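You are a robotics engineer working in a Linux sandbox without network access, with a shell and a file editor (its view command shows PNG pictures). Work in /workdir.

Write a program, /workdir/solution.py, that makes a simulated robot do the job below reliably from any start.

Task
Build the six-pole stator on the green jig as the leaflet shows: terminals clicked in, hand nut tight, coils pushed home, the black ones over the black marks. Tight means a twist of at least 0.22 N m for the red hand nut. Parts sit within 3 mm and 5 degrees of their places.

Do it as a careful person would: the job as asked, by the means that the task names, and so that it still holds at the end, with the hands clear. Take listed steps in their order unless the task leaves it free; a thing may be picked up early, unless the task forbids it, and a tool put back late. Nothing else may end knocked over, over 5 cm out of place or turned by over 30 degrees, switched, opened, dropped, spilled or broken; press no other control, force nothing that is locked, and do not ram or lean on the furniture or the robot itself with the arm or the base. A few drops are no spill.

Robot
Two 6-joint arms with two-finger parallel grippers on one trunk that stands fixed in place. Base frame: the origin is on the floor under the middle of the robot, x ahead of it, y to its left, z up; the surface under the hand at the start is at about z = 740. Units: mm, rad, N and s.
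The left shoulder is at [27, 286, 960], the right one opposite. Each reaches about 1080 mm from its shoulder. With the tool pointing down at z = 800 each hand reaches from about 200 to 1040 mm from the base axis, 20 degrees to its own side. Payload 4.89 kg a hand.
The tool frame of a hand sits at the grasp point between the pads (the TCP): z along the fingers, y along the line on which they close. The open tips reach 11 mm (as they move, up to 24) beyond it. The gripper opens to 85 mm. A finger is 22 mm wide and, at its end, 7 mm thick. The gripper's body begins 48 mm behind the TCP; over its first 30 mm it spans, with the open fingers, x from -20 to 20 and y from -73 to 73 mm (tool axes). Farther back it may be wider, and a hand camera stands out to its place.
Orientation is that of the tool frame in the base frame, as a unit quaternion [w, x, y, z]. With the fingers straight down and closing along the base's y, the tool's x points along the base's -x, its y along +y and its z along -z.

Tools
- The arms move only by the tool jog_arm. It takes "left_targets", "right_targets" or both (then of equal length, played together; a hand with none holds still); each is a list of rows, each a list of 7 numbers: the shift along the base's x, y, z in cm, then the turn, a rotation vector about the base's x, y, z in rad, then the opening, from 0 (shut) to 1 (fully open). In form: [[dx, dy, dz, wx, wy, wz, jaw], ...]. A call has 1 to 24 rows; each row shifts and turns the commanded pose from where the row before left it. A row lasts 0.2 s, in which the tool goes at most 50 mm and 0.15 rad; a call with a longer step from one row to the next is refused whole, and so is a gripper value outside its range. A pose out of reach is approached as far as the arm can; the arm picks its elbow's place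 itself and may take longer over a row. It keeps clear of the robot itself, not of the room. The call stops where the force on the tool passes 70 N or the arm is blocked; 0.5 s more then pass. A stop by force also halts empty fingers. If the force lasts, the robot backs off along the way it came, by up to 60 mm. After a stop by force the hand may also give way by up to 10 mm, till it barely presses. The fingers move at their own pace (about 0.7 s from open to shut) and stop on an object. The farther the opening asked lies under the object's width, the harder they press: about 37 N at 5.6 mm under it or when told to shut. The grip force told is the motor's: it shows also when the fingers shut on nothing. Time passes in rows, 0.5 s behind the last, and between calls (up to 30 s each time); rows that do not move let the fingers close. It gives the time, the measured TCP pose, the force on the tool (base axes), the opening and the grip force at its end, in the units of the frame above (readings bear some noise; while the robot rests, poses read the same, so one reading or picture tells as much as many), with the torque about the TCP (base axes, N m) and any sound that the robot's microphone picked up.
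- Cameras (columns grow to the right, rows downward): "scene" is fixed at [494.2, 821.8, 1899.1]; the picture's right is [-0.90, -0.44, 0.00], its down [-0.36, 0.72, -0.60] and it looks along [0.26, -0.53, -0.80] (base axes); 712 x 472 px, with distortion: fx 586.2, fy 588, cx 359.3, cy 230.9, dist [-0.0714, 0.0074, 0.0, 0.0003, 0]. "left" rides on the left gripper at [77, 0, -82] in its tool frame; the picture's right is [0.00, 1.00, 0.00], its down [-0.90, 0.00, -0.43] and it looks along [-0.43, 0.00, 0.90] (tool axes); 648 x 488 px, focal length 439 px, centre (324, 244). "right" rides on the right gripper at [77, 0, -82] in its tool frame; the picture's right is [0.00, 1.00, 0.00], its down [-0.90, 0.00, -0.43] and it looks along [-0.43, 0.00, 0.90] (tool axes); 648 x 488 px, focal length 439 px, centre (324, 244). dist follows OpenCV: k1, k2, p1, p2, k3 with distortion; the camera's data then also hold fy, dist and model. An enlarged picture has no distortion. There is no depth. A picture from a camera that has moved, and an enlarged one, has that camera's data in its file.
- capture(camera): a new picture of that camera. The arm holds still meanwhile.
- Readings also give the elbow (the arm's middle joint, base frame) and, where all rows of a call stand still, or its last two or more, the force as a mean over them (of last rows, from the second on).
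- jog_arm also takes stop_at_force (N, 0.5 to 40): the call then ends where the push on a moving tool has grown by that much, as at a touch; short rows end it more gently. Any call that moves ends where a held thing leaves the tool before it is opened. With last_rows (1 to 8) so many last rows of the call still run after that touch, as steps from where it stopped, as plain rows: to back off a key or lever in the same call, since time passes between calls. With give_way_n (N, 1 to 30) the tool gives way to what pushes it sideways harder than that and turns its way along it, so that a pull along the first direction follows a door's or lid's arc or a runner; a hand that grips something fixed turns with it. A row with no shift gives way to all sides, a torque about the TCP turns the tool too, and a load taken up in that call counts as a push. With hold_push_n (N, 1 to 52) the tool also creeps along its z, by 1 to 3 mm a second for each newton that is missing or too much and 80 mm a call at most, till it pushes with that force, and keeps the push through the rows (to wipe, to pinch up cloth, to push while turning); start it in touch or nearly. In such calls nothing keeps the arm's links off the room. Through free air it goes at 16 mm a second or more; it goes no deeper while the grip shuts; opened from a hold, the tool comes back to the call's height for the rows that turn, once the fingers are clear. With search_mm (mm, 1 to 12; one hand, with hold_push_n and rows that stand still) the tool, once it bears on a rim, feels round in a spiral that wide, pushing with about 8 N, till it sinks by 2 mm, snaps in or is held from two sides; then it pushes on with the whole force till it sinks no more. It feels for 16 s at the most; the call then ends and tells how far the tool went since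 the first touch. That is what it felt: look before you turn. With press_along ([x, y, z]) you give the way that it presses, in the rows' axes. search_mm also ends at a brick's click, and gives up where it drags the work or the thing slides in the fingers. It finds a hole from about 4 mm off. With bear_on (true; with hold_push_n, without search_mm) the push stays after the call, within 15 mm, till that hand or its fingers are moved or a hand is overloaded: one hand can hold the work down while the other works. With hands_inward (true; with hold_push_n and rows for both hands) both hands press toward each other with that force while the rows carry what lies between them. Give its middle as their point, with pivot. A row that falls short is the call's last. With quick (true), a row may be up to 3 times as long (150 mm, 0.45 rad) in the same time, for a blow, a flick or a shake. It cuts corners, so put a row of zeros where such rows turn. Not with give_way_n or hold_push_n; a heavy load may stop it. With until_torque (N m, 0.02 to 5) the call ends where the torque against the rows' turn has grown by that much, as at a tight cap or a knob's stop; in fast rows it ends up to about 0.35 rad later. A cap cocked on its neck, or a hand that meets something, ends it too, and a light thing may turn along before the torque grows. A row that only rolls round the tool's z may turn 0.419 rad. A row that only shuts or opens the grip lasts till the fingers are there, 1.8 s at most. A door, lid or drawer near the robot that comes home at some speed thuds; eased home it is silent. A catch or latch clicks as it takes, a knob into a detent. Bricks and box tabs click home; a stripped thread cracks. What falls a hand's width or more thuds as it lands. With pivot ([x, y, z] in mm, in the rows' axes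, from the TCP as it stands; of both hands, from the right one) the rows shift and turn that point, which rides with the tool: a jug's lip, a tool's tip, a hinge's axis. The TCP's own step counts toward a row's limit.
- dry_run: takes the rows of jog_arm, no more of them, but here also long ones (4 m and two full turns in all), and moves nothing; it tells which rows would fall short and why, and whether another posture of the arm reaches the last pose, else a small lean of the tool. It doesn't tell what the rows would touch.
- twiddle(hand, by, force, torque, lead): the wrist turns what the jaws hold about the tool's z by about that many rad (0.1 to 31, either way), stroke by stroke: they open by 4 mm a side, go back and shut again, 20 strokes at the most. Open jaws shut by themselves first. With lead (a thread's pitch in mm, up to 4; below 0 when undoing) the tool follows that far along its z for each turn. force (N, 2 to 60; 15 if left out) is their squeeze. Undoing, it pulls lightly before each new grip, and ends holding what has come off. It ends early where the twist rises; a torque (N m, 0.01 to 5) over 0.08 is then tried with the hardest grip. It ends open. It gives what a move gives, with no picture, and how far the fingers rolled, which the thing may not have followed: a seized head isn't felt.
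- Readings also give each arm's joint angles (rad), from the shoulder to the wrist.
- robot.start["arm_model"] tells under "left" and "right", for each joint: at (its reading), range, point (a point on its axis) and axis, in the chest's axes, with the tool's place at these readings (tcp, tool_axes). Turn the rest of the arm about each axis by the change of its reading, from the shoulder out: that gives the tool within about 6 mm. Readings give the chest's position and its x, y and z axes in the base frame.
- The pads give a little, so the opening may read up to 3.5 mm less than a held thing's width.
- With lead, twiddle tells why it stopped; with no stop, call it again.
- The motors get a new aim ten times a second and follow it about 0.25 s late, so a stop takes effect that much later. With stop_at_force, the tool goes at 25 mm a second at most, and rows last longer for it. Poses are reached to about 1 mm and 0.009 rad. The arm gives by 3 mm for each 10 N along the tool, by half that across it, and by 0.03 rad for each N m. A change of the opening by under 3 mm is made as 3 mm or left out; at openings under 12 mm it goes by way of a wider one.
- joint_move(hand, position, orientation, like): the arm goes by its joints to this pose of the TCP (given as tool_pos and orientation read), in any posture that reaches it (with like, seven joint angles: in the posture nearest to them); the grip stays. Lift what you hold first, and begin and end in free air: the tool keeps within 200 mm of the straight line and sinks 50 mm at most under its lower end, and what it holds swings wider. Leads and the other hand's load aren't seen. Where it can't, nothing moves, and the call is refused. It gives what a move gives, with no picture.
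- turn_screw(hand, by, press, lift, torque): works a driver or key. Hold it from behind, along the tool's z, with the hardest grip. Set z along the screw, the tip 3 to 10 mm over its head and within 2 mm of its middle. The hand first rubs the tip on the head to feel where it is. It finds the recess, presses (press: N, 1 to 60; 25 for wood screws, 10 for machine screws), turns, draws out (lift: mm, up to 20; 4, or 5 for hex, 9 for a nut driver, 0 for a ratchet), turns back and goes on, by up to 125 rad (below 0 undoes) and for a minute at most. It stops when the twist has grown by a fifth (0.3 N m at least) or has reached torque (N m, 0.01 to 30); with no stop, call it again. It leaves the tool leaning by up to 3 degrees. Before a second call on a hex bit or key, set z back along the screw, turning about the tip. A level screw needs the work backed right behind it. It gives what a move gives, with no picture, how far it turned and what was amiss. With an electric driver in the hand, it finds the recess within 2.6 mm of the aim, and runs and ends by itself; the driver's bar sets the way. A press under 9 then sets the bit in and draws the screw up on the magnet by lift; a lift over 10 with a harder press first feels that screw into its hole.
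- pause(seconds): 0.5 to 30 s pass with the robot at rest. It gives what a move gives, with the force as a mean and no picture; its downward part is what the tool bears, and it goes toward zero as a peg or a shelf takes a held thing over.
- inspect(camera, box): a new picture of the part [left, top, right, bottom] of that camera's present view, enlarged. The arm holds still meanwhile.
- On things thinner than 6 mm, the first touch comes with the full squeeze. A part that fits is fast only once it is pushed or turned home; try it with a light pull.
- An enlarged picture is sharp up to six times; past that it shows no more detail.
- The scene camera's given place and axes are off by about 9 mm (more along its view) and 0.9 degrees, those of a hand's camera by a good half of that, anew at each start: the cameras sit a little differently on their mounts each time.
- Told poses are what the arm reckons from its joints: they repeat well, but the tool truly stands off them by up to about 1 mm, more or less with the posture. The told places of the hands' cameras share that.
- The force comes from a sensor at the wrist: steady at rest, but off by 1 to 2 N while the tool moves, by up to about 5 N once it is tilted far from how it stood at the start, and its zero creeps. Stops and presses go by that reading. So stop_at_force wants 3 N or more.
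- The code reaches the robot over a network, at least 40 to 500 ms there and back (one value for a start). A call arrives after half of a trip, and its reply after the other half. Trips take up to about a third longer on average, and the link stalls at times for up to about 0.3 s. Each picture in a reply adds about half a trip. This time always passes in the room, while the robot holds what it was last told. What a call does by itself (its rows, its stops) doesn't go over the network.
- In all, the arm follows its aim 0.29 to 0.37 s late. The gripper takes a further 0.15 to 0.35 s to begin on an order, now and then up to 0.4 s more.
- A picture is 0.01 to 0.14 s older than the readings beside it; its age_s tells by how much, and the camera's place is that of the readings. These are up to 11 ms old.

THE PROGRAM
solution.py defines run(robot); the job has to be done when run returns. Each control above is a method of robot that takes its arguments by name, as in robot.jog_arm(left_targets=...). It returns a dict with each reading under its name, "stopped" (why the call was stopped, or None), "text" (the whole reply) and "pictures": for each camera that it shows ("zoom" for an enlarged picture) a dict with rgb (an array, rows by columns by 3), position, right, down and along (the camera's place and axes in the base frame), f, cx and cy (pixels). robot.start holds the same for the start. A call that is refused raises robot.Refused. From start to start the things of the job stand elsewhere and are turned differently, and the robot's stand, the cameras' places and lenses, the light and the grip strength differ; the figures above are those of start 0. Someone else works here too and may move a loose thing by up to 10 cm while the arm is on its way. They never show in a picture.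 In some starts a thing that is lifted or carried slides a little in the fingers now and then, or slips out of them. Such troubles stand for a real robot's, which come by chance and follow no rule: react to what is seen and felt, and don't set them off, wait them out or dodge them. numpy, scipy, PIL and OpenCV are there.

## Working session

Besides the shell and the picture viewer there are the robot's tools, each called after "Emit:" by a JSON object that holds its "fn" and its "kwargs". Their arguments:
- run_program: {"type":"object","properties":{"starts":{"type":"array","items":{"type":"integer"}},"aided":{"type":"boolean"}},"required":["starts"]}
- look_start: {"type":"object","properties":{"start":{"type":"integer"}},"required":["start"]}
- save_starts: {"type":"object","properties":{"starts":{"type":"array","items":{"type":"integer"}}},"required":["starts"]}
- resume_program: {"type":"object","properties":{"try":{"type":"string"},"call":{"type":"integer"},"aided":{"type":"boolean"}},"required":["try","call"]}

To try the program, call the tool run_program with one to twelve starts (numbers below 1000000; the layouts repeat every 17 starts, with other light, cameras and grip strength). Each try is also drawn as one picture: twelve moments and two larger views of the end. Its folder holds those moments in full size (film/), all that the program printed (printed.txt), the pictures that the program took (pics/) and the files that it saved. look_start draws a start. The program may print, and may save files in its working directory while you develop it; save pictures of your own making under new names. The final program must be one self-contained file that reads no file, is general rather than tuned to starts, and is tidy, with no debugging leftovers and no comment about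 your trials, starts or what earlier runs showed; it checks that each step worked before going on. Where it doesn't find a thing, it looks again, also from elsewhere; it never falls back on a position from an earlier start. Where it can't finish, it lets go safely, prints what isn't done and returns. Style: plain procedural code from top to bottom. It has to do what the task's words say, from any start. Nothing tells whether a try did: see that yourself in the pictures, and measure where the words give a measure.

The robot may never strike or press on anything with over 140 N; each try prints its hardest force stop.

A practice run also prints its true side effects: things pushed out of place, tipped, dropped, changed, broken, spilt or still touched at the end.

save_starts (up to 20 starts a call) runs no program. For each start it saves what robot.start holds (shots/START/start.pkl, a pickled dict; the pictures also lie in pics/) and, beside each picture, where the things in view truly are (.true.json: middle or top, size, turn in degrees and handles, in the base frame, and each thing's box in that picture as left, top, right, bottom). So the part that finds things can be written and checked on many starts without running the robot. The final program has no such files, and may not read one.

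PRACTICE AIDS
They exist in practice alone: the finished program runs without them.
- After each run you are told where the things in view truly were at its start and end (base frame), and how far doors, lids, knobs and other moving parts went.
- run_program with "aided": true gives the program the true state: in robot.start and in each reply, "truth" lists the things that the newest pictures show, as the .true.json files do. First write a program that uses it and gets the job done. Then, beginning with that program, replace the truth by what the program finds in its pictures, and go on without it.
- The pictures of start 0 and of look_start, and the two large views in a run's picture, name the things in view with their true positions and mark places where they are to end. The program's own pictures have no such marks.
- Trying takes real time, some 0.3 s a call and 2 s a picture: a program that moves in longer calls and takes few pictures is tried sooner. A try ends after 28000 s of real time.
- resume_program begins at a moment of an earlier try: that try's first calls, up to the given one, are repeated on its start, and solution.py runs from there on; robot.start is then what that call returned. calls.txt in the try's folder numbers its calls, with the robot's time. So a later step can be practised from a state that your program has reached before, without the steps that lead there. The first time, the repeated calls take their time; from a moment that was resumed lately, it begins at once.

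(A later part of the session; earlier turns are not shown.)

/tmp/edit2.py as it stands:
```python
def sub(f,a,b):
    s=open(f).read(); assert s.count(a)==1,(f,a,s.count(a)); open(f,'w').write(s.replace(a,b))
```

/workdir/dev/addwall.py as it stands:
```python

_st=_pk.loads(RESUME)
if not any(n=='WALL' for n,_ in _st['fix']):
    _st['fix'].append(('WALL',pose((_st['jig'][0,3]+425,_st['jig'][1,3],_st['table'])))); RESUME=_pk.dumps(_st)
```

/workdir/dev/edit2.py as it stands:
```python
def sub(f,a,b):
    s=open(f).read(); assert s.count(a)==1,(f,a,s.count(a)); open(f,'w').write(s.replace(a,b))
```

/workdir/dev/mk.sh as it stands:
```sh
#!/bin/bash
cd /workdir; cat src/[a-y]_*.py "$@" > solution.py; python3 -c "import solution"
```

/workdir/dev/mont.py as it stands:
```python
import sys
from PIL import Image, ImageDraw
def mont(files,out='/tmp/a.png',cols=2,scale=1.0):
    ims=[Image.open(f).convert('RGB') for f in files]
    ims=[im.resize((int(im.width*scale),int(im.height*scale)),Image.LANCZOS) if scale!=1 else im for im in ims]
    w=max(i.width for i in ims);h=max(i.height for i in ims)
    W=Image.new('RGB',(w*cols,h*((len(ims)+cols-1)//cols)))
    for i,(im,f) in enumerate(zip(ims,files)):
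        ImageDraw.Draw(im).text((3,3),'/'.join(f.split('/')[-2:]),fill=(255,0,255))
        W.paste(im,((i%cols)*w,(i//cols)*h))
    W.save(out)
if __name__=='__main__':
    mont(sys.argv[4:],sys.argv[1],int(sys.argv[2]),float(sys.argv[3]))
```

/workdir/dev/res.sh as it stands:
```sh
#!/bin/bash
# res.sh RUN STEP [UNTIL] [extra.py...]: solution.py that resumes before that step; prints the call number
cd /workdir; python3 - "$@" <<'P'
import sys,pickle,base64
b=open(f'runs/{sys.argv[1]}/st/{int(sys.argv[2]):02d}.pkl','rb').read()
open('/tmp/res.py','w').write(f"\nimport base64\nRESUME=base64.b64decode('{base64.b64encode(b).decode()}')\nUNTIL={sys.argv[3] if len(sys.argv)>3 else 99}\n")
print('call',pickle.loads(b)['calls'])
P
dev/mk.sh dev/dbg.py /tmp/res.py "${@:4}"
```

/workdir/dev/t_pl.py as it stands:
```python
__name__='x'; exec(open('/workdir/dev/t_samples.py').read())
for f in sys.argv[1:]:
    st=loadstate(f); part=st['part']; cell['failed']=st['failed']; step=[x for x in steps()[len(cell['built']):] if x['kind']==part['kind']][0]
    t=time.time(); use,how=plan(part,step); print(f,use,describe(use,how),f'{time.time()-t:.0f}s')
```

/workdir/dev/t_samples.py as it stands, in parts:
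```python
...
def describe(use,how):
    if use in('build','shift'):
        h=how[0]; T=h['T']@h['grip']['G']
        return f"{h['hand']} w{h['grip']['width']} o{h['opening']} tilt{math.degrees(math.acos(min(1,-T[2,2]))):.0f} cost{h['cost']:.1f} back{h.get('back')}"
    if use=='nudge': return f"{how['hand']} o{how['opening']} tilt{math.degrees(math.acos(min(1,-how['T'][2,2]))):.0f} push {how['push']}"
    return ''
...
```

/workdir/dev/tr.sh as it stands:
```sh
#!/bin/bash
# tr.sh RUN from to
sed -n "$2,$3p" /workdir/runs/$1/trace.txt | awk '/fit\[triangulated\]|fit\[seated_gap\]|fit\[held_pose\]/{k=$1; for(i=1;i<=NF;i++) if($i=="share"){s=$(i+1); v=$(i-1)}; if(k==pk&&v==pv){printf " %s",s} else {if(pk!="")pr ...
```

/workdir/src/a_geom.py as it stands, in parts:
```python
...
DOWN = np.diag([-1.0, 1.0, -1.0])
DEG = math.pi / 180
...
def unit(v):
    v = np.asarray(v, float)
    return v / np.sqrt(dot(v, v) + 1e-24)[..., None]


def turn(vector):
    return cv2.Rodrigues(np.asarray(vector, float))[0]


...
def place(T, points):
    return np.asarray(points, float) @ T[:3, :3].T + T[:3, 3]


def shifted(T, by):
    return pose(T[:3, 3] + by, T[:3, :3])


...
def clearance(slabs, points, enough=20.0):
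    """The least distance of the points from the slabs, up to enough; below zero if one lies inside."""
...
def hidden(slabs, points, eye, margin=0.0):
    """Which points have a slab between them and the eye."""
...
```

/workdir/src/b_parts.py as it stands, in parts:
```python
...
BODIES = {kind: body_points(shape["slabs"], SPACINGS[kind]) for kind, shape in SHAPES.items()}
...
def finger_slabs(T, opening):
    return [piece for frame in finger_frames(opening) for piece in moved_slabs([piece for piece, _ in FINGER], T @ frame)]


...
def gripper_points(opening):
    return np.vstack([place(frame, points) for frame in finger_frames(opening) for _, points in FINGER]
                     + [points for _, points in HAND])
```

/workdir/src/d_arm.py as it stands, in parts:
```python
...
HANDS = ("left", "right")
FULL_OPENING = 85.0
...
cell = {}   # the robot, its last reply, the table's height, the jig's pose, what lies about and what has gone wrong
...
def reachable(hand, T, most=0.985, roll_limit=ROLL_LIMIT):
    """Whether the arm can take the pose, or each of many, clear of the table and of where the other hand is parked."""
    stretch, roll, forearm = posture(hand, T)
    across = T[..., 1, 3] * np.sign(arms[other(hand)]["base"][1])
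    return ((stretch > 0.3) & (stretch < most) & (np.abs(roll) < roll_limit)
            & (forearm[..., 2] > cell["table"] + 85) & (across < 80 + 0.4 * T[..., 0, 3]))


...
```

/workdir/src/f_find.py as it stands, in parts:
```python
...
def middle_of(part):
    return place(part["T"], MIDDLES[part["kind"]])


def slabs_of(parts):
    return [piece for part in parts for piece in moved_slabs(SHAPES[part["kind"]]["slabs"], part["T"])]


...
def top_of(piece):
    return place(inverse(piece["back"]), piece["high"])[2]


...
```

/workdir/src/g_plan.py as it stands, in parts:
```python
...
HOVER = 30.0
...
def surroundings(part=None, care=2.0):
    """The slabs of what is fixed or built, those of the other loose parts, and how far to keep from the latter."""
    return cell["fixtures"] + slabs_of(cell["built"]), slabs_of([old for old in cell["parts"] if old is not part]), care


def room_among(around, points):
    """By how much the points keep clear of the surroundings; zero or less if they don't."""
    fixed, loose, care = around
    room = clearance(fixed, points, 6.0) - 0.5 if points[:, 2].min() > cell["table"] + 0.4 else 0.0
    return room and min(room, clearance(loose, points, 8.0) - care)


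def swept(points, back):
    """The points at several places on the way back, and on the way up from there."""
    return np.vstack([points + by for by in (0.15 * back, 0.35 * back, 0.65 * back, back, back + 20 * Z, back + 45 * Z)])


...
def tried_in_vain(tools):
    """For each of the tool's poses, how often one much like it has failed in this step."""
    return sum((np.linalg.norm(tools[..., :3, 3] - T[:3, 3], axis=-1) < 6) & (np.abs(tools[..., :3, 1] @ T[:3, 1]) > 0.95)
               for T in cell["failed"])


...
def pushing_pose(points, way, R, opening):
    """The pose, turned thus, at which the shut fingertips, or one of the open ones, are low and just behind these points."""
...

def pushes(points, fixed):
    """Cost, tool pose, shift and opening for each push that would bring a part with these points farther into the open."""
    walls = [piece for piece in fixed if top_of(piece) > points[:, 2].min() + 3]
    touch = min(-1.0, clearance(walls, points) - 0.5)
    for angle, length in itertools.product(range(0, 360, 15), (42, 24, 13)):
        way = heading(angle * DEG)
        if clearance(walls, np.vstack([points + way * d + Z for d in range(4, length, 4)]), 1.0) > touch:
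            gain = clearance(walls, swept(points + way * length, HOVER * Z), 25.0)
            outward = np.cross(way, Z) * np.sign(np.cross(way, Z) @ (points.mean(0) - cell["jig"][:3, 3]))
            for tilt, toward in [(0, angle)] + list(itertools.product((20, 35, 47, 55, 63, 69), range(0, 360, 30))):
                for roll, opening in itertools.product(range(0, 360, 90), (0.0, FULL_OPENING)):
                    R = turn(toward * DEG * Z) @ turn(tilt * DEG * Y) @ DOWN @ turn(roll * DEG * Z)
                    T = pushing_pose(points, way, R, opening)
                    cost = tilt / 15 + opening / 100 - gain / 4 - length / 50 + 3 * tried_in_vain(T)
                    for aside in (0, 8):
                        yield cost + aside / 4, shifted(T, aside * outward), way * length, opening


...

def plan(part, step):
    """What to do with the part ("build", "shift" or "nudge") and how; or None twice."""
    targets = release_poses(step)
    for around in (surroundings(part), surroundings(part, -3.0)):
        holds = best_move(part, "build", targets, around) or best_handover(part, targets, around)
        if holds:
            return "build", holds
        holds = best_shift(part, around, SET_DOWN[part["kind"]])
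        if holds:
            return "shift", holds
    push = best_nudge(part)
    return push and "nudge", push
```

```bash
cd /workdir; dev/tr.sh 024_start6 1 100 | cut -c1-200; dev/res.sh 023_start15 5 6 dev/addwall.py
```

```text
fixture JIG [770.76  -1.1  781.11] r[ -0.  -0. -90.]
fixture LEAFLET [968.95  53.17 741.33] r[0.  0.  0.6]
fixture RACK [931.05  83.53 741.12] r[ 0. -0.  0.]
fixture RACK [ 875.5  -151.39  740.8 ] r[-0.  -0.  -0.1]
fixture PEDESTAL [770.83 328.58 741.11] r[0. 0. 0.]
fixture PEDESTAL [740.89 183.68 741.11] r[0. 0. 0.]
fixture PEDESTAL [890.91 243.62 741.11] r[0. 0. 0.]
fixture PEDESTAL [ 805.02 -361.4   741.11] r[0. 0. 0.]
fixture WALL [1195.76   -1.1   741.11] r[0. 0. 0.]
#141 pause right {'seconds': 0.5} pos[430.0, -481.0, 1010.0] F[-0.3, -0.1, -0.2] open 85.1 g0.0  
> do_step <step pack [0. 0. 9.]> t=391.4 call=141
 > examine <pack [928.1  40.2 755.5] up[ 0.18 -0.15  0.97] s0.86 rise0.00> t=405.9 call=147
   fit[triangulated] v5 0.90 0.90 0.90
 < examine <pack [928.2  40.  755.3] up[ 0.18 -0.16  0.97] s1.00 rise0.00> cpu3
  < best_move (<left w12.0 o25.0 c1.4 tilt17 tool[922.  77. 786.] G[42.3  0.  26.4]>, <left w12.0 o25.0 c1.7 tilt25 tool[627. -82. 768.] G[42.3  0.  26.4]>) cpu0
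 < best_shift (<left w12.0 o25.0 c1.4 tilt17 tool[922.  77. 786.] G[42.3  0.  26.4]>, <left w12.0 o25.0 c1.7 tilt25 tool[627. -82. 768.] G[42.3  0.  26.4]>) cpu0
 > pick_up <pack [928.2  40.  755.3] up[ 0.18 -0.16  0.97] s1.00 rise0.00> <left w12.0 o25.0 c1.4 tilt17 tool[922.  77. 786.] G[42.3  0.  26.4]> t=416.4 call=152
  #155 left {'sf': 5.0} pos[921.5, 78.6, 786.0] F[-0.6, 0.3, 1.1] open 24.9 g0.1  
  #156 left {} pos[921.6, 78.6, 786.1] F[-0.2, -0.1, 1.1] open 12.0 g41.7  
  #157 left {'sf': 15.0} pos[921.4, 78.6, 815.6] F[-0.2, 0.6, -0.9] open 12.0 g42.6  
 < pick_up True cpu0
 > set_down pack <left w12.0 o25.0 c1.7 tilt25 tool[627. -82. 768.] G[42.3  0.  26.4]> t=432.3 call=157
   fit[held_pose] v7 0.91 0.91
   held v7 pack 0.91 slid [ 0.4 -0.  -0.1] [-0.1 -0.3  0.4]
  < true_grip [42.57  0.02 26.19] r[   0.6 -154.7    0. ] cpu0
  #161 left {'sf': 4.0} pos[626.8, -82.4, 767.1] F[-0.5, -0.1, -0.7] open 12.0 g41.8  
  #162 left {} pos[626.8, -82.4, 767.2] F[-0.5, 0.7, 0.6] open 25.3 g0.1  
 < set_down None cpu0
 > examine <pack [590.8 -61.1 744.2] up[0. 0. 1.] s1.01 rise0.00> t=447.8 call=163
   fit[triangulated] v10 0.93 0.93 0.93
 < examine <pack [590.4 -61.5 743.4] up[-0.  0.  1.] s1.00 rise-0.16> cpu2
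 < best_move (<left w64.6 o77.6 c0.0 tilt0 tool[590. -62. 760.] G[ 0.  0. 19.]>, <left w64.6 o77.6 c0.5 tilt0 tool[771.  -1. 811.] G[ 0.  0. 19.]>) cpu0
 > pick_up <pack [590.4 -61.5 743.4] up[-0.  0.  1.] s1.00 rise-0.16> <left w64.6 o77.6 c0.0 tilt0 tool[590. -62. 760.] G[ 0.  0. 19.]> t=455.7 call=168
  #171 left {'sf': 5.0} pos[589.6, -61.0, 759.6] F[-0.4, 0.8, 0.4] open 78.5 g0.0  
  #172 left {} pos[589.6, -61.0, 759.7] F[-0.1, 0.5, 0.8] open 64.4 g41.1  
  #173 left {'sf': 15.0} pos[589.1, -60.4, 789.0] F[-0.3, 0.5, -1.2] open 64.4 g40.4  
 < pick_up True cpu0
   fit[held_pose] v12 0.94 0.94
    held v12 pack 0.94 slid [ 0.2 -0.  -0.3] [ 0.3  0.2 -0. ]
   < true_grip [ 0.18  0.05 18.7 ] r[  0.  179.8   0.4] cpu0
   #176 left {'sf': 6.0} pos[770.6, -1.3, 822.5] F[-0.5, 0.4, -0.4] open 64.4 g41.0  
   fit[held_pose] v13 0.91 0.91
   held v13 pack 0.91 slid [ 0.  0. -0.] [-0.  0. -0.]
   fit[seat_in] jig v13 share 0.93 moved [ 0.1  -0.13  0.04] [-0.  -0.   0.1]
  < line_up [770.9   -1.42 809.  ] r[127. 127.   0.] cpu0
  #178 left {'sf': 8.0} pos[770.0, -0.7, 811.2] F[-0.3, 0.2, -0.4] open 64.4 g40.7  
 < slide_in True cpu0
 #179 left {} pos[769.9, -0.7, 811.4] F[-0.7, 0.5, 0.4] open 77.5 g0.0  
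   fit[seat_in] jig v14 share 0.88 moved [ 0.07  0.2  -0.  ] [-0.  0.  0.]
   fit[seated_gap] v14 0.89 0.89 0.88 0.40
  < seated_gap (0.09, 0.00) cpu0
 < finish True cpu0
< do_step True cpu6
call 350
```

Emit:
{"fn": "resume_program", "kwargs": {"try": "023_start15", "call": 350, "aided": true}}

```text
start 15: the program ran to its end; ended at 2799 s after 459 calls; force stops 0; side effects: none; picture: runs/025_start15/film.png
truly, at the start (base frame, mm): lamination pack middle [740.0, 335.0, 756.0], turned -78.0 degrees; lamination pack middle [770.0, 480.0, 756.0], turned -110.0 degrees; lamination pack middle [890.0, 395.0, 756.0], turned -82.0 degrees; copper rivet middle [878.0, 182.0, 752.0], turned -126.0 degrees; copper rivet middle [670.0, 163.0, 752.0], turned 136.0 degrees; copper rivet middle [908.0, 141.0, 752.0], turned -95.0 degrees; copper coil middle [744.0, -59.0, 754.0], turned -78.0 degrees; copper coil middle [598.0, -5.0, 754.0], turned -87.0 degrees; black coil middle [687.0, -112.0, 754.0], turned 137.0 degrees; copper coil middle [653.0, 12.0, 754.0], turned 160.0 degrees; copper coil middle [825.0, -284.0, 754.0], turned 96.0 degrees; black coil middle [886.0, -177.0, 754.0], turned 169.0 degrees; terminal plate middle [805.0, -210.0, 757.0], turned -75.0 degrees; clamp collar middle [899.0, 98.0, 750.0], turned -137.0 degrees; brass terminal middle [646.0, 119.0, 744.0], turned -89.0 degrees; brass terminal middle [636.0, 195.0, 744.0], turned -89.0 degrees
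truly, at the end (base frame, mm): lamination pack middle [770.0, 149.0, 787.0], turned -91.0 degrees; lamination pack middle [770.0, 150.0, 782.0], turned -91.0 degrees; lamination pack middle [771.0, 150.0, 791.0], turned -91.0 degrees; copper rivet middle [791.0, 149.0, 786.0], turned -158.0 degrees; copper rivet middle [797.0, 163.0, 756.0], turned -149.0 degrees; copper rivet middle [760.0, 168.0, 786.0], turned -128.0 degrees; copper coil middle [744.0, -59.0, 754.0], turned -78.0 degrees; copper coil middle [598.0, -5.0, 754.0], turned -87.0 degrees; black coil middle [687.0, -112.0, 754.0], turned 137.0 degrees; copper coil middle [653.0, 12.0, 754.0], turned 160.0 degrees; copper coil middle [825.0, -284.0, 754.0], turned 96.0 degrees; black coil middle [886.0, -177.0, 754.0], turned 169.0 degrees; terminal plate middle [805.0, -210.0, 757.0], turned -75.0 degrees; clamp collar middle [926.0, 78.0, 750.0], turned 156.0 degrees; brass terminal middle [646.0, 119.0, 744.0], turned -89.0 degrees; brass terminal middle [636.0, 195.0, 744.0], turned -89.0 degrees
Not done: rivet
```

```bash
cd /workdir; dev/tr.sh 025_start15 10 600 | grep -E "plan|nudge|^ *#|pick_up" | cut -c1-170 | head -90
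```

```text
 < best_nudge {} cpu32
 ! plan <rivet [803.6 154.  756.7] up[ 0.99 -0.    0.15] s1.00 rise-0.90> rel [ 32.   4. -24.] nudge pl/0366.pkl
 > nudge <rivet [803.6 154.  756.7] up[ 0.99 -0.    0.15] s1.00 rise-0.90> {} t=1068.5 call=366
  #368 left {'sf': 4.0} pos[783.2, 111.4, 766.0] F[0.0, -0.4, 0.1] open 85.3 g0.0  
  #369 left {'sf': 10.0} pos[776.9, 123.0, 767.1] F[0.1, -0.6, -0.6] open 85.3 g0.0  
  #370 left {'sf': 15.0} pos[776.4, 122.9, 811.5] F[-0.5, -0.3, -1.0] open 85.3 g0.0  
 < nudge None cpu0
   #372 left {} pos[772.9, 136.9, 964.1] F[0.3, -0.3, -0.4] open 85.3 g0.0  
 < best_nudge {} cpu46
 ! plan <rivet [802.7 154.3 756.7] up[0.99 0.   0.15] s1.00 rise-0.14> rel [ 31.   4. -24.] nudge pl/0390.pkl
 > nudge <rivet [802.7 154.3 756.7] up[0.99 0.   0.15] s1.00 rise-0.14> {} t=1172.7 call=390
  #392 left {'sf': 4.0} pos[779.9, 111.4, 780.7] F[-1.3, 0.0, -0.9] open 85.3 g0.0  
  #393 left {'sf': 10.0} pos[776.3, 124.0, 781.5] F[-1.0, -1.1, -1.4] open 85.3 g0.1  
  #394 left {'sf': 15.0} pos[789.4, 132.2, 823.8] F[-0.9, -0.4, -1.6] open 85.3 g0.1  
 < nudge None cpu0
 < best_nudge {} cpu53
 ! plan <rivet [798.4 163.6 756.7] up[0.99 0.   0.15] s1.00 rise-0.13> rel [ 27.  13. -24.] nudge pl/0445.pkl
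 > nudge <rivet [798.4 163.6 756.7] up[0.99 0.   0.15] s1.00 rise-0.13> {} t=1358.2 call=445
  #447 left {'sf': 4.0} pos[777.1, 163.5, 801.4] F[-0.3, 1.4, -1.4] open 85.3 g0.1  
  #448 left {'sf': 10.0} pos[783.1, 152.3, 801.9] F[-1.0, 1.2, -1.7] open 85.3 g0.0  
  #449 left {'sf': 15.0} pos[799.8, 181.4, 833.2] F[-0.9, 0.6, -1.5] open 85.3 g0.0  
 < nudge None cpu0
 < best_nudge {} cpu47
 ! plan <rivet [798.6 163.6 756.7] up[0.99 0.   0.15] s1.00 rise-0.98> rel [ 27.  13. -24.] nudge pl/0463.pkl
 > nudge <rivet [798.6 163.6 756.7] up[0.99 0.   0.15] s1.00 rise-0.98> {} t=1449.6 call=463
  #465 left {'sf': 4.0} pos[766.5, 154.9, 792.0] F[-0.1, 0.8, -0.7] open 85.3 g0.1  
  #466 left {'sf': 10.0} pos[776.0, 146.5, 793.3] F[-0.6, 1.0, -1.5] open 85.3 g0.1  
  #467 left {'sf': 15.0} pos[788.6, 168.8, 830.0] F[-0.6, 0.6, -1.4] open 85.3 g0.2  
 < nudge None cpu0
 < best_nudge {} cpu51
 ! plan <rivet [798.7 163.3 756.7] up[0.99 0.   0.15] s1.00 rise-0.31> rel [ 27.  13. -24.] nudge pl/0481.pkl
 > nudge <rivet [798.7 163.3 756.7] up[0.99 0.   0.15] s1.00 rise-0.31> {} t=1540.5 call=481
  #483 left {'sf': 4.0} pos[777.7, 165.0, 799.2] F[-0.4, 0.6, -0.9] open 85.3 g0.0  
  #484 left {'sf': 10.0} pos[783.3, 153.6, 799.4] F[0.0, 0.8, -1.6] open 85.3 g0.0  
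  #485 left {'sf': 15.0} pos[799.9, 182.8, 830.5] F[-0.4, 0.2, -2.4] open 85.3 g0.1  
 < nudge None cpu0
 < best_nudge {} cpu27
 ! plan <rivet [799.2 165.7 760.6] up[ 0.96 -0.   -0.28] s1.00 rise-1.78> rel [ 28.  15. -20.] nudge pl/0588.pkl
 > nudge <rivet [799.2 165.7 760.6] up[ 0.96 -0.   -0.28] s1.00 rise-1.78> {} t=1837.8 call=588
  #591 left {'sf': 4.0} pos[749.2, 168.4, 767.7] F[0.8, -0.2, -0.1] open 85.3 g0.1  
  #592 left {'sf': 10.0} pos[753.4, 157.0, 768.5] F[0.9, 0.2, -0.4] open 85.3 g0.0  
  #593 left {'sf': 15.0} pos[744.9, 169.3, 810.5] F[0.9, -0.7, -0.8] open 85.3 g0.0  
 < nudge None cpu0
 < best_nudge None cpu61
 ! plan <rivet [801.7 158.8 765.6] up[ 0.23  0.   -0.97] s1.00 rise0.14> rel [ 30.   9. -15.] None pl/0607.pkl
 < best_nudge {} cpu45
 ! plan <rivet [798.4 163.4 756.7] up[ 0.99 -0.    0.15] s1.00 rise-0.83> rel [ 27.  13. -24.] nudge pl/0614.pkl
 > nudge <rivet [798.4 163.4 756.7] up[ 0.99 -0.    0.15] s1.00 rise-0.83> {} t=1983.6 call=614
  #616 left {} pos[779.1, 177.0, 829.4] F[-0.3, 0.1, -1.6] open 85.3 g0.1  
  #617 left {'sf': 4.0} pos[767.5, 157.1, 792.1] F[0.1, 0.2, -1.5] open 85.3 g0.0  
  #618 left {'sf': 10.0} pos[776.7, 147.6, 793.1] F[-0.2, 0.3, -2.0] open 85.3 g0.0  
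  #619 left {'sf': 15.0} pos[789.1, 170.5, 829.9] F[-0.4, -0.3, -2.5] open 85.3 g0.0  
 < nudge None cpu0
 < best_nudge {} cpu53
 ! plan <rivet [798.5 163.7 756.7] up[ 0.99 -0.    0.15] s1.00 rise-0.95> rel [ 27.  13. -24.] nudge pl/0650.pkl
 > nudge <rivet [798.5 163.7 756.7] up[ 0.99 -0.    0.15] s1.00 rise-0.95> {} t=2117.0 call=650
  #652 left {'sf': 4.0} pos[766.1, 155.5, 792.1] F[-0.1, -0.4, -1.8] open 85.3 g0.1  
  #653 left {'sf': 10.0} pos[774.9, 146.1, 792.6] F[-0.5, 0.0, -1.3] open 85.3 g0.0  
  #654 left {'sf': 15.0} pos[787.6, 169.3, 830.1] F[-0.2, -0.2, -2.4] open 85.3 g0.1  
 < nudge None cpu0
 < best_nudge {} cpu49
 ! plan <rivet [798.4 163.8 756.7] up[0.99 0.   0.15] s1.00 rise-0.72> rel [ 27.  14. -24.] nudge pl/0673.pkl
 > nudge <rivet [798.4 163.8 756.7] up[0.99 0.   0.15] s1.00 rise-0.72> {} t=2215.7 call=673
  #675 left {'sf': 4.0} pos[767.5, 154.9, 791.9] F[0.4, -0.1, -1.3] open 85.3 g0.0  
  #676 left {'sf': 10.0} pos[776.7, 146.7, 792.9] F[-0.4, -0.2, -2.2] open 85.3 g0.0  
  #677 left {'sf': 15.0} pos[788.7, 168.5, 829.4] F[-0.4, -0.7, -2.2] open 85.3 g0.1  
 < nudge None cpu0
 < best_nudge {} cpu49
 ! plan <rivet [798.2 163.6 756.7] up[ 0.99 -0.    0.15] s1.00 rise-0.09> rel [ 27.  13. -24.] nudge pl/0691.pkl
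 > nudge <rivet [798.2 163.6 756.7] up[ 0.99 -0.    0.15] s1.00 rise-0.09> {} t=2311.3 call=691
  #693 left {'sf': 4.0} pos[765.2, 155.5, 792.4] F[0.0, 0.2, -2.1] open 85.3 g0.0  
  #694 left {'sf': 10.0} pos[774.6, 147.0, 792.7] F[-0.5, -0.3, -2.4] open 85.3 g0.1  
  #695 left {'sf': 15.0} pos[787.4, 169.3, 829.9] F[-0.5, -0.8, -2.4] open 85.3 g0.0  
 < nudge None cpu0
 < best_nudge {} cpu53
 ! plan <rivet [798.4 165.5 756.7] up[ 0.99 -0.    0.15] s1.00 rise1.01> rel [ 27.  15. -24.] nudge pl/0726.pkl
 > nudge <rivet [798.4 165.5 756.7] up[ 0.99 -0.    0.15] s1.00 rise1.01> {} t=2446.8 call=726
  #728 left {'sf': 4.0} pos[768.0, 158.3, 792.5] F[-0.1, -0.1, -2.0] open 85.3 g0.1  
  #729 left {'sf': 10.0} pos[776.6, 148.9, 793.5] F[-0.3, -0.1, -2.1] open 85.3 g0.0  
  #730 left {'sf': 15.0} pos[789.1, 171.5, 830.4] F[-0.1, -0.7, -2.6] open 85.3 g0.0  
 < nudge None cpu0
 < best_nudge {} cpu49
 ! plan <rivet [798.4 163.9 756.7] up[ 0.99 -0.    0.15] s1.00 rise-0.72> rel [ 27.  14. -24.] nudge pl/0742.pkl
 > nudge <rivet [798.4 163.9 756.7] up[ 0.99 -0.    0.15] s1.00 rise-0.72> {} t=2531.9 call=742
  #744 left {'sf': 4.0} pos[765.6, 155.7, 791.9] F[-0.4, -0.5, -1.9] open 85.3 g0.1  
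  #745 left {'sf': 10.0} pos[774.7, 146.3, 793.0] F[-1.0, 0.1, -2.5] open 85.3 g0.0  
  #746 left {'sf': 15.0} pos[787.1, 168.4, 829.9] F[-0.7, -0.5, -2.8] open 85.3 g0.0  
 < nudge None cpu0
```

```bash
cd /workdir; python3 - <<'P'
s=open('src/g_plan.py').read()
a=s.index('def pushes(points, fixed):'); b=s.index('def plan(part, step):')
new='''def pushing_turns():
    """The tool's tilt in degrees and its turn, for each way in which it may be held to push."""
    leans = [(0, toward) for toward in range(0, 90, 15)] + list(itertools.product((10, 22, 35, 47, 55, 63, 69), range(0, 360, 30)))
    return [(tilt, turn(toward * DEG * Z) @ turn(tilt * DEG * Y) @ DOWN @ turn(roll * DEG * Z))
            for tilt, toward in leans for roll in range(0, 360, 90)]


def pushes(part, way, around):
    """Each push this way that has room and would move the part, with its cost; those that bring it into the open cost least."""
    points = place(part["T"], BODIES[part["kind"]])
    walls = [piece for piece in around[0] if top_of(piece) > points[:, 2].min() + 3]
    touch, outward = min(-1.0, clearance(walls, points) - 0.5), np.cross(way, Z)
    outward *= np.sign(outward @ (points.mean(0) - cell["jig"][:3, 3]))
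    lengths = list(itertools.takewhile(lambda d: clearance(walls, points + way * (d - 2) + Z, 1.0) > touch, range(0, 45, 4)))
    gains = {length: clearance(walls, swept(points + way * (length - 2), HOVER * Z), 25.0) for length in lengths}
    for (tilt, R), opening in itertools.product(pushing_turns(), (0.0, FULL_OPENING)) if len(lengths) > 3 else ():
        behind = pushing_pose(points, way, R, opening)
        for T in (behind, shifted(behind, 4 * outward), shifted(behind, 8 * outward)):
            body = place(T, gripper_points(opening))
            length = max(itertools.takewhile(lambda d: room_among(around, body + d * way) > 0.3, lengths), default=0)
            if length >= 12:
                met = hidden(finger_slabs(shifted(T, length * way), opening), points, points.mean(0) + 1e4 * way).mean()
                cost = tilt / 15 + opening / 100 - gains[length] / 4 - length / 20 - 5 * met + 3 * tried_in_vain(T)
                if met > 0.2:
                    yield dict(T=T, push=length * way, opening=opening, back=-45 * T[:3, 2], cost=cost)


def best_nudge(part):
    """How to push a part that can't be gripped where it lies; or None."""
    around = surroundings(part, 0.0)
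    for push in sorted((push for way in headings(0, 15) for push in pushes(part, way, around)), key=lambda push: push["cost"]):
        T, back = push["T"], push["back"]
        hands = [hand for hand in HANDS if reachable(hand, np.array([T, shifted(T, push["push"])])).all()]
        body = place(T, gripper_points(push["opening"]))
        if (hands and all(room_among(around, swept(body + by, back)) > 0 for by in (0, push["push"]))
                and clearance(slabs_of([part]), np.vstack([body, swept(body, back)]), 1.0) > 0.3):
            return dict(push, hand=hands[0], met=hidden(finger_slabs(shifted(T, push["push"]), push["opening"]), place(part["T"], BODIES[part["kind"]]), middle_of(part) + 1e4 * unit(push["push"])).mean())
    return None


'''
open('src/g_plan.py','w').write(s[:a]+new+s[b:])
s=open('dev/t_samples.py').read()
open('dev/t_samples.py','w').write(s.replace('''push {how['push']}"''','''push {how['push']} cost{how['cost']:.1f} met{how.get('met',0):.2f}"'''))
P
(python3 dev/t_pl.py runs/023_start15/pl/0279.pkl runs/023_start15/pl/0299.pkl &
python3 dev/t_pl.py runs/025_start15/pl/0445.pkl runs/023_start16/pl/0397.pkl; wait)
```

```text
runs/023_start15/pl/0279.pkl nudge left o85.0 tilt0 push [-8.  13.9  0. ] cost-0.7 met0.26 66s
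runs/023_start15/pl/0299.pkl nudge left o85.0 tilt10 push [-6.  10.4  0. ] cost-0.2 met0.33 33s
runs/025_start15/pl/0445.pkl None  33s
runs/023_start16/pl/0397.pkl nudge left o85.0 tilt35 push [-38.1  22.    0. ] cost-5.7 met0.60 125s
```

```bash
cd /workdir; python3 - <<'P'
exec(open('/workdir/dev/edit2.py').read())
s=open('src/g_plan.py').read()
a=s.index('            return dict(push, hand=hands[0], met='); b=s.index('\n',a)
open('src/g_plan.py','w').write(s[:a]+'            return dict(push, hand=hands[0])'+s[b:])
P
dev/res.sh 023_start15 5 6 dev/addwall.py
```

```text
call 350
```

Emit:
{"fn": "resume_program", "kwargs": {"try": "023_start15", "call": 350, "aided": true}}

```text
start 15: the program ran to its end; ended at 1466 s after 106 calls; force stops 0; side effects: none; picture: runs/026_start15/film.png
truly, at the start (base frame, mm): lamination pack middle [740.0, 335.0, 756.0], turned -78.0 degrees; lamination pack middle [770.0, 480.0, 756.0], turned -110.0 degrees; lamination pack middle [890.0, 395.0, 756.0], turned -82.0 degrees; copper rivet middle [878.0, 182.0, 752.0], turned -126.0 degrees; copper rivet middle [670.0, 163.0, 752.0], turned 136.0 degrees; copper rivet middle [908.0, 141.0, 752.0], turned -95.0 degrees; copper coil middle [744.0, -59.0, 754.0], turned -78.0 degrees; copper coil middle [598.0, -5.0, 754.0], turned -87.0 degrees; black coil middle [687.0, -112.0, 754.0], turned 137.0 degrees; copper coil middle [653.0, 12.0, 754.0], turned 160.0 degrees; copper coil middle [825.0, -284.0, 754.0], turned 96.0 degrees; black coil middle [886.0, -177.0, 754.0], turned 169.0 degrees; terminal plate middle [805.0, -210.0, 757.0], turned -75.0 degrees; clamp collar middle [899.0, 98.0, 750.0], turned -137.0 degrees; brass terminal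 middle [646.0, 119.0, 744.0], turned -89.0 degrees; brass terminal middle [636.0, 195.0, 744.0], turned -89.0 degrees
truly, at the end (base frame, mm): lamination pack middle [770.0, 150.0, 787.0], turned -89.0 degrees; lamination pack middle [770.0, 150.0, 782.0], turned -89.0 degrees; lamination pack middle [770.0, 150.0, 791.0], turned -90.0 degrees; copper rivet middle [791.0, 150.0, 786.0], turned -157.0 degrees; copper rivet middle [791.0, 170.0, 756.0], turned -134.0 degrees; copper rivet middle [759.0, 168.0, 786.0], turned -126.0 degrees; copper coil middle [744.0, -59.0, 754.0], turned -78.0 degrees; copper coil middle [598.0, -5.0, 754.0], turned -87.0 degrees; black coil middle [687.0, -112.0, 754.0], turned 137.0 degrees; copper coil middle [653.0, 12.0, 754.0], turned 160.0 degrees; copper coil middle [825.0, -284.0, 754.0], turned 96.0 degrees; black coil middle [886.0, -177.0, 754.0], turned 169.0 degrees; terminal plate middle [805.0, -210.0, 757.0], turned -75.0 degrees; clamp collar middle [926.0, 78.0, 750.0], turned 156.0 degrees; brass terminal middle [646.0, 119.0, 744.0], turned -89.0 degrees; brass terminal middle [636.0, 195.0, 744.0], turned -89.0 degrees
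Not done: rivet
```

```bash
cd /workdir; dev/tr.sh 026_start15 10 600 | grep -E "plan|nudge|^ *#|pick_up|search|stray" | cut -c1-170 | head -60;  python3 dev/mont.py /tmp/a.png 4 0.7 $(ls runs/026_start15/ov/*.jpg | head -12)
```

```text
 < best_nudge {} cpu26
 ! plan <rivet [803.8 153.9 756.7] up[ 0.99 -0.    0.15] s1.00 rise-1.11> rel [ 32.   4. -24.] nudge pl/0366.pkl
 > nudge <rivet [803.8 153.9 756.7] up[ 0.99 -0.    0.15] s1.00 rise-1.11> {} t=1068.5 call=366
  #368 left {'sf': 4.0} pos[781.2, 110.9, 775.6] F[-0.4, -0.2, -0.2] open 85.3 g0.1  
  #369 left {'sf': 10.0} pos[774.6, 121.5, 776.7] F[-0.1, -0.1, -0.8] open 85.3 g0.0  
  #370 left {'sf': 15.0} pos[781.2, 125.0, 820.3] F[0.1, -0.1, -0.7] open 85.3 g0.0  
 < nudge None cpu0
 > search rivet [797.81 164.28 756.73] t=1114.3 call=370
  > stray_on_work rivet t=1114.3 call=370
   strays 6 [array([ 34.,   1., -16.])]
  < stray_on_work <rivet [799.5 161.8 756.7] up[ 0.99 -0.    0.15] s1.00 rise0.80> cpu7
 < search <rivet [799.5 161.8 756.7] up[ 0.99 -0.    0.15] s1.00 rise0.80> cpu7
 < best_nudge None cpu26
 ! plan <rivet [799.5 161.8 756.7] up[ 0.99 -0.    0.15] s1.00 rise0.80> rel [ 28.  12. -24.] None pl/0382.pkl
 < best_nudge None cpu7
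 ! plan <rivet [798.7 161.6 756.7] up[0.99 0.   0.15] s1.00 rise-0.80> rel [ 27.  11. -24.] None pl/0387.pkl
 < best_nudge None cpu17
 ! plan <rivet [798.9 161.8 756.7] up[ 0.99 -0.    0.15] s1.00 rise-0.34> rel [ 28.  12. -24.] None pl/0392.pkl
 < best_nudge None cpu16
 ! plan <rivet [798.8 161.9 756.7] up[ 0.99 -0.    0.15] s1.00 rise-0.35> rel [ 27.  12. -24.] None pl/0397.pkl
 < best_nudge {} cpu14
 ! plan <rivet [799.  161.3 756.7] up[ 0.99 -0.    0.15] s1.00 rise-0.99> rel [ 28.  11. -24.] nudge pl/0402.pkl
 > nudge <rivet [799.  161.3 756.7] up[ 0.99 -0.    0.15] s1.00 rise-0.99> {} t=1261.0 call=402
  #404 left {} pos[801.2, 99.5, 814.1] F[-0.6, -0.7, -0.6] open 85.3 g0.0  
  #405 left {'sf': 4.0} pos[794.7, 104.4, 768.4] F[-0.3, -0.5, -0.5] open 85.3 g0.1  
  #406 left {'sf': 4.0} pos[794.6, 104.3, 768.5] F[-0.7, -0.5, -0.3] open 85.3 g0.0  
  #407 left {'sf': 10.0} pos[788.3, 114.8, 769.1] F[0.1, -0.9, -0.2] open 85.3 g0.1  
  #408 left {'sf': 15.0} pos[795.0, 111.7, 813.4] F[-0.8, -0.5, -1.0] open 85.3 g0.0  
 < nudge None cpu0
 > search rivet [793.01 171.69 756.73] t=1298.4 call=408
  > stray_on_work rivet t=1298.4 call=408
   strays 24 [array([ 18.,  24., -20.]), array([ 32.,   4., -12.])]
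  < stray_on_work <rivet [792.8 170.  756.7] up[ 0.99 -0.    0.15] s1.00 rise-0.24> cpu12
 < search <rivet [792.8 170.  756.7] up[ 0.99 -0.    0.15] s1.00 rise-0.24> cpu12
 < best_nudge None cpu7
 ! plan <rivet [792.8 170.  756.7] up[ 0.99 -0.    0.15] s1.00 rise-0.24> rel [ 21.  20. -24.] None pl/0419.pkl
 < best_nudge None cpu3
 ! plan <rivet [792.5 170.  756.7] up[ 0.99 -0.    0.15] s1.00 rise-0.58> rel [ 21.  20. -24.] None pl/0424.pkl
 < best_nudge None cpu7
 ! plan <rivet [792.4 170.3 756.7] up[0.99 0.   0.15] s1.00 rise-0.40> rel [ 21.  20. -24.] None pl/0429.pkl
 < best_nudge None cpu0
 ! plan <rivet [792.4 170.  756.7] up[0.99 0.   0.15] s1.00 rise-0.67> rel [ 21.  20. -24.] None pl/0434.pkl
 < best_nudge None cpu0
 ! plan <rivet [792.5 169.8 756.7] up[ 0.99 -0.    0.15] s1.00 rise-0.93> rel [ 21.  20. -24.] None pl/0439.pkl
 < best_nudge None cpu0
 ! plan <rivet [792.3 170.  756.7] up[ 0.99 -0.    0.15] s1.00 rise-0.86> rel [ 21.  20. -24.] None pl/0444.pkl
 < best_nudge None cpu6
 ! plan <rivet [792.6 170.  756.7] up[0.99 0.   0.15] s1.00 rise-0.72> rel [ 21.  20. -24.] None pl/0449.pkl
 < best_nudge None cpu0
 ! plan <rivet [792.3 170.1 756.7] up[ 0.99 -0.    0.15] s1.00 rise-0.38> rel [ 21.  20. -24.] None pl/0454.pkl
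```

View /tmp/a.png

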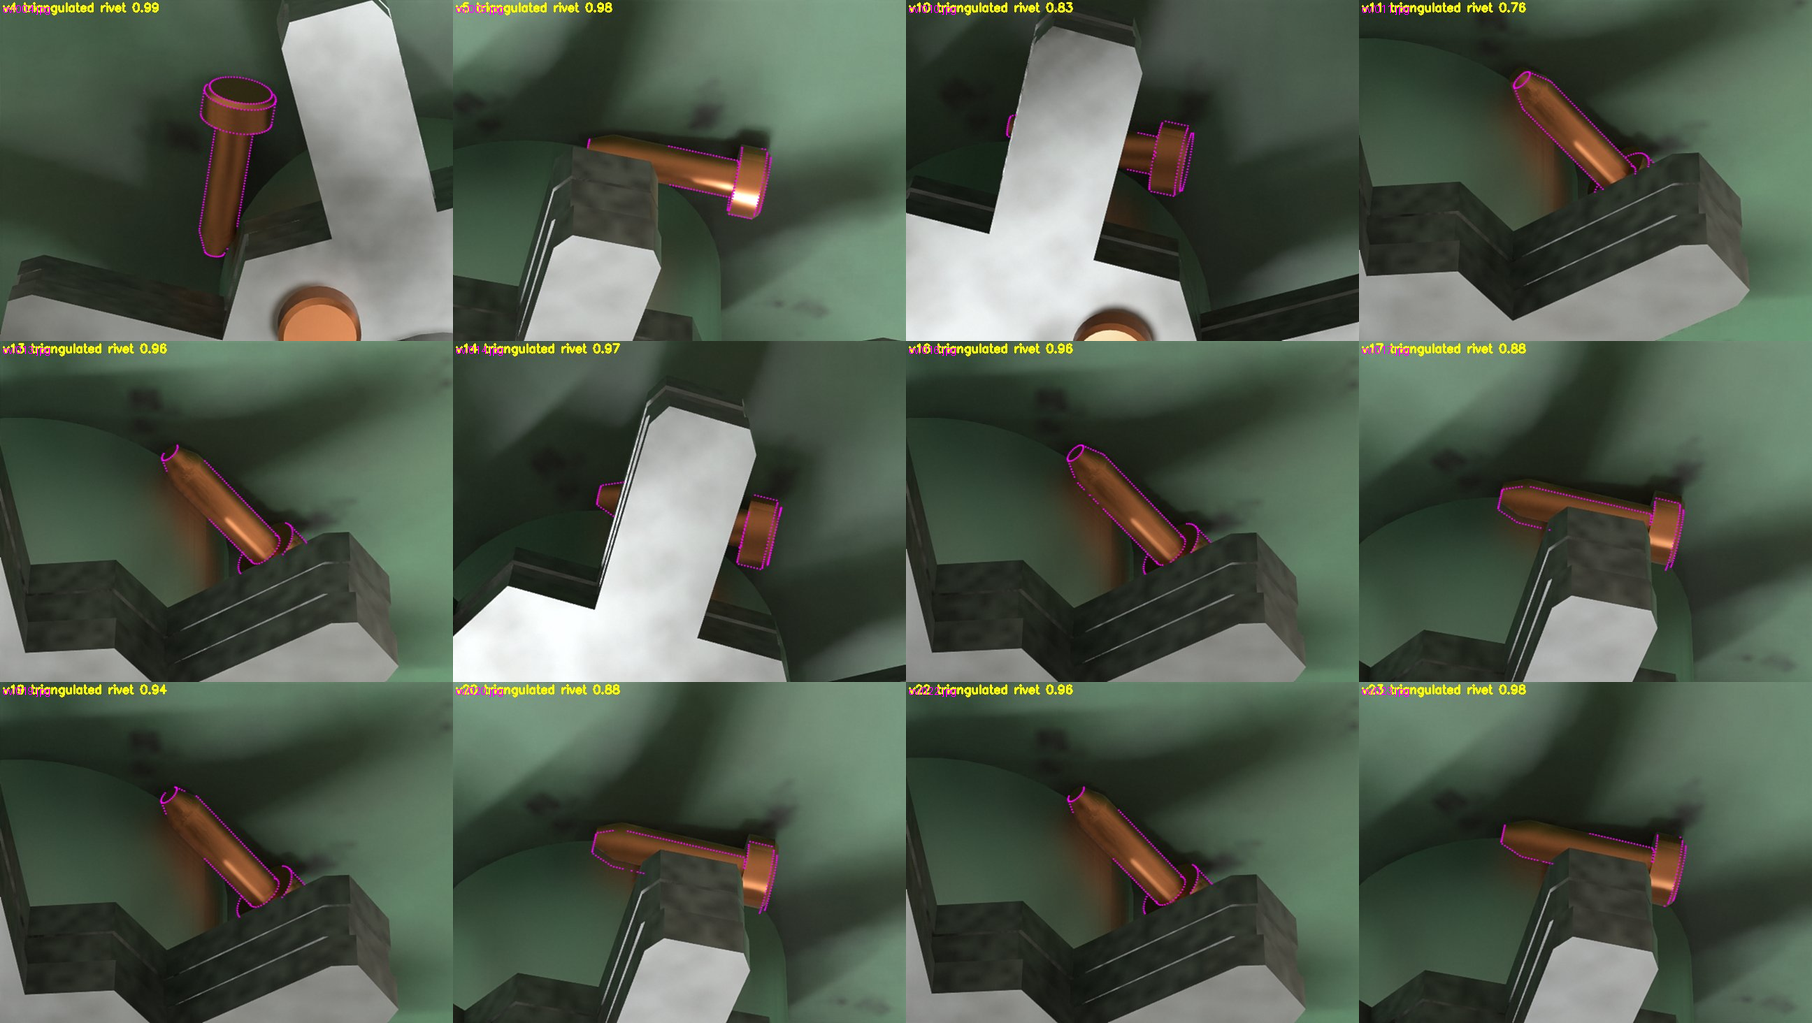

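```bash
cd /workdir; dev/res.sh 023_start16 9 10 dev/addwall.py
```

```text
call 442
```

Emit:
{"fn": "resume_program", "kwargs": {"try": "023_start16", "call": 442, "aided": true}}

```text
start 16: the program ran to its end; ended at 1430 s after 86 calls; force stops 0; side effects: none; picture: runs/027_start16/film.png
truly, at the start (base frame, mm): lamination pack middle [640.0, 235.0, 756.0], turned -78.0 degrees; lamination pack middle [670.0, 380.0, 756.0], turned -110.0 degrees; lamination pack middle [790.0, 295.0, 756.0], turned -82.0 degrees; copper rivet middle [895.0, 358.0, 752.0], turned -24.0 degrees; copper rivet middle [782.0, 449.0, 752.0], turned 179.0 degrees; copper rivet middle [535.0, -41.0, 752.0], turned -70.0 degrees; copper coil middle [550.0, -119.0, 754.0], turned 147.0 degrees; copper coil middle [614.0, -265.0, 754.0], turned -107.0 degrees; black coil middle [550.0, -1.0, 754.0], turned -112.0 degrees; copper coil middle [482.0, -258.0, 754.0], turned -73.0 degrees; copper coil middle [684.0, -158.0, 754.0], turned -177.0 degrees; black coil middle [673.0, -65.0, 754.0], turned 135.0 degrees; terminal plate middle [705.0, -310.0, 757.0], turned -75.0 degrees; clamp collar middle [635.0, -391.0, 750.0], turned 173.0 degrees; brass terminal middle [802.0, -7.0, 744.0], turned -167.0 degrees; brass terminal middle [804.0, 88.0, 749.0], turned -7.0 degrees
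truly, at the end (base frame, mm): lamination pack middle [670.0, 50.0, 787.0], turned -90.0 degrees; lamination pack middle [670.0, 49.0, 782.0], turned -90.0 degrees; lamination pack middle [670.0, 50.0, 791.0], turned -90.0 degrees; copper rivet middle [691.0, 50.0, 786.0], turned -68.0 degrees; copper rivet middle [659.0, 68.0, 786.0], turned 118.0 degrees; copper rivet middle [659.0, 31.0, 786.0], turned -12.0 degrees; copper coil middle [550.0, -119.0, 754.0], turned 147.0 degrees; copper coil middle [614.0, -265.0, 754.0], turned -107.0 degrees; black coil middle [550.0, -1.0, 754.0], turned -112.0 degrees; copper coil middle [482.0, -258.0, 754.0], turned -73.0 degrees; copper coil middle [684.0, -158.0, 754.0], turned -177.0 degrees; black coil middle [673.0, -65.0, 754.0], turned 135.0 degrees; terminal plate middle [670.0, 50.0, 797.0], turned -90.0 degrees; clamp collar middle [635.0, -391.0, 750.0], turned 173.0 degrees; brass terminal middle [680.0, 68.0, 804.0], turned -83.0 degrees; brass terminal middle [680.0, 31.0, 804.0], turned 153.0 degrees
The stator is built.
```

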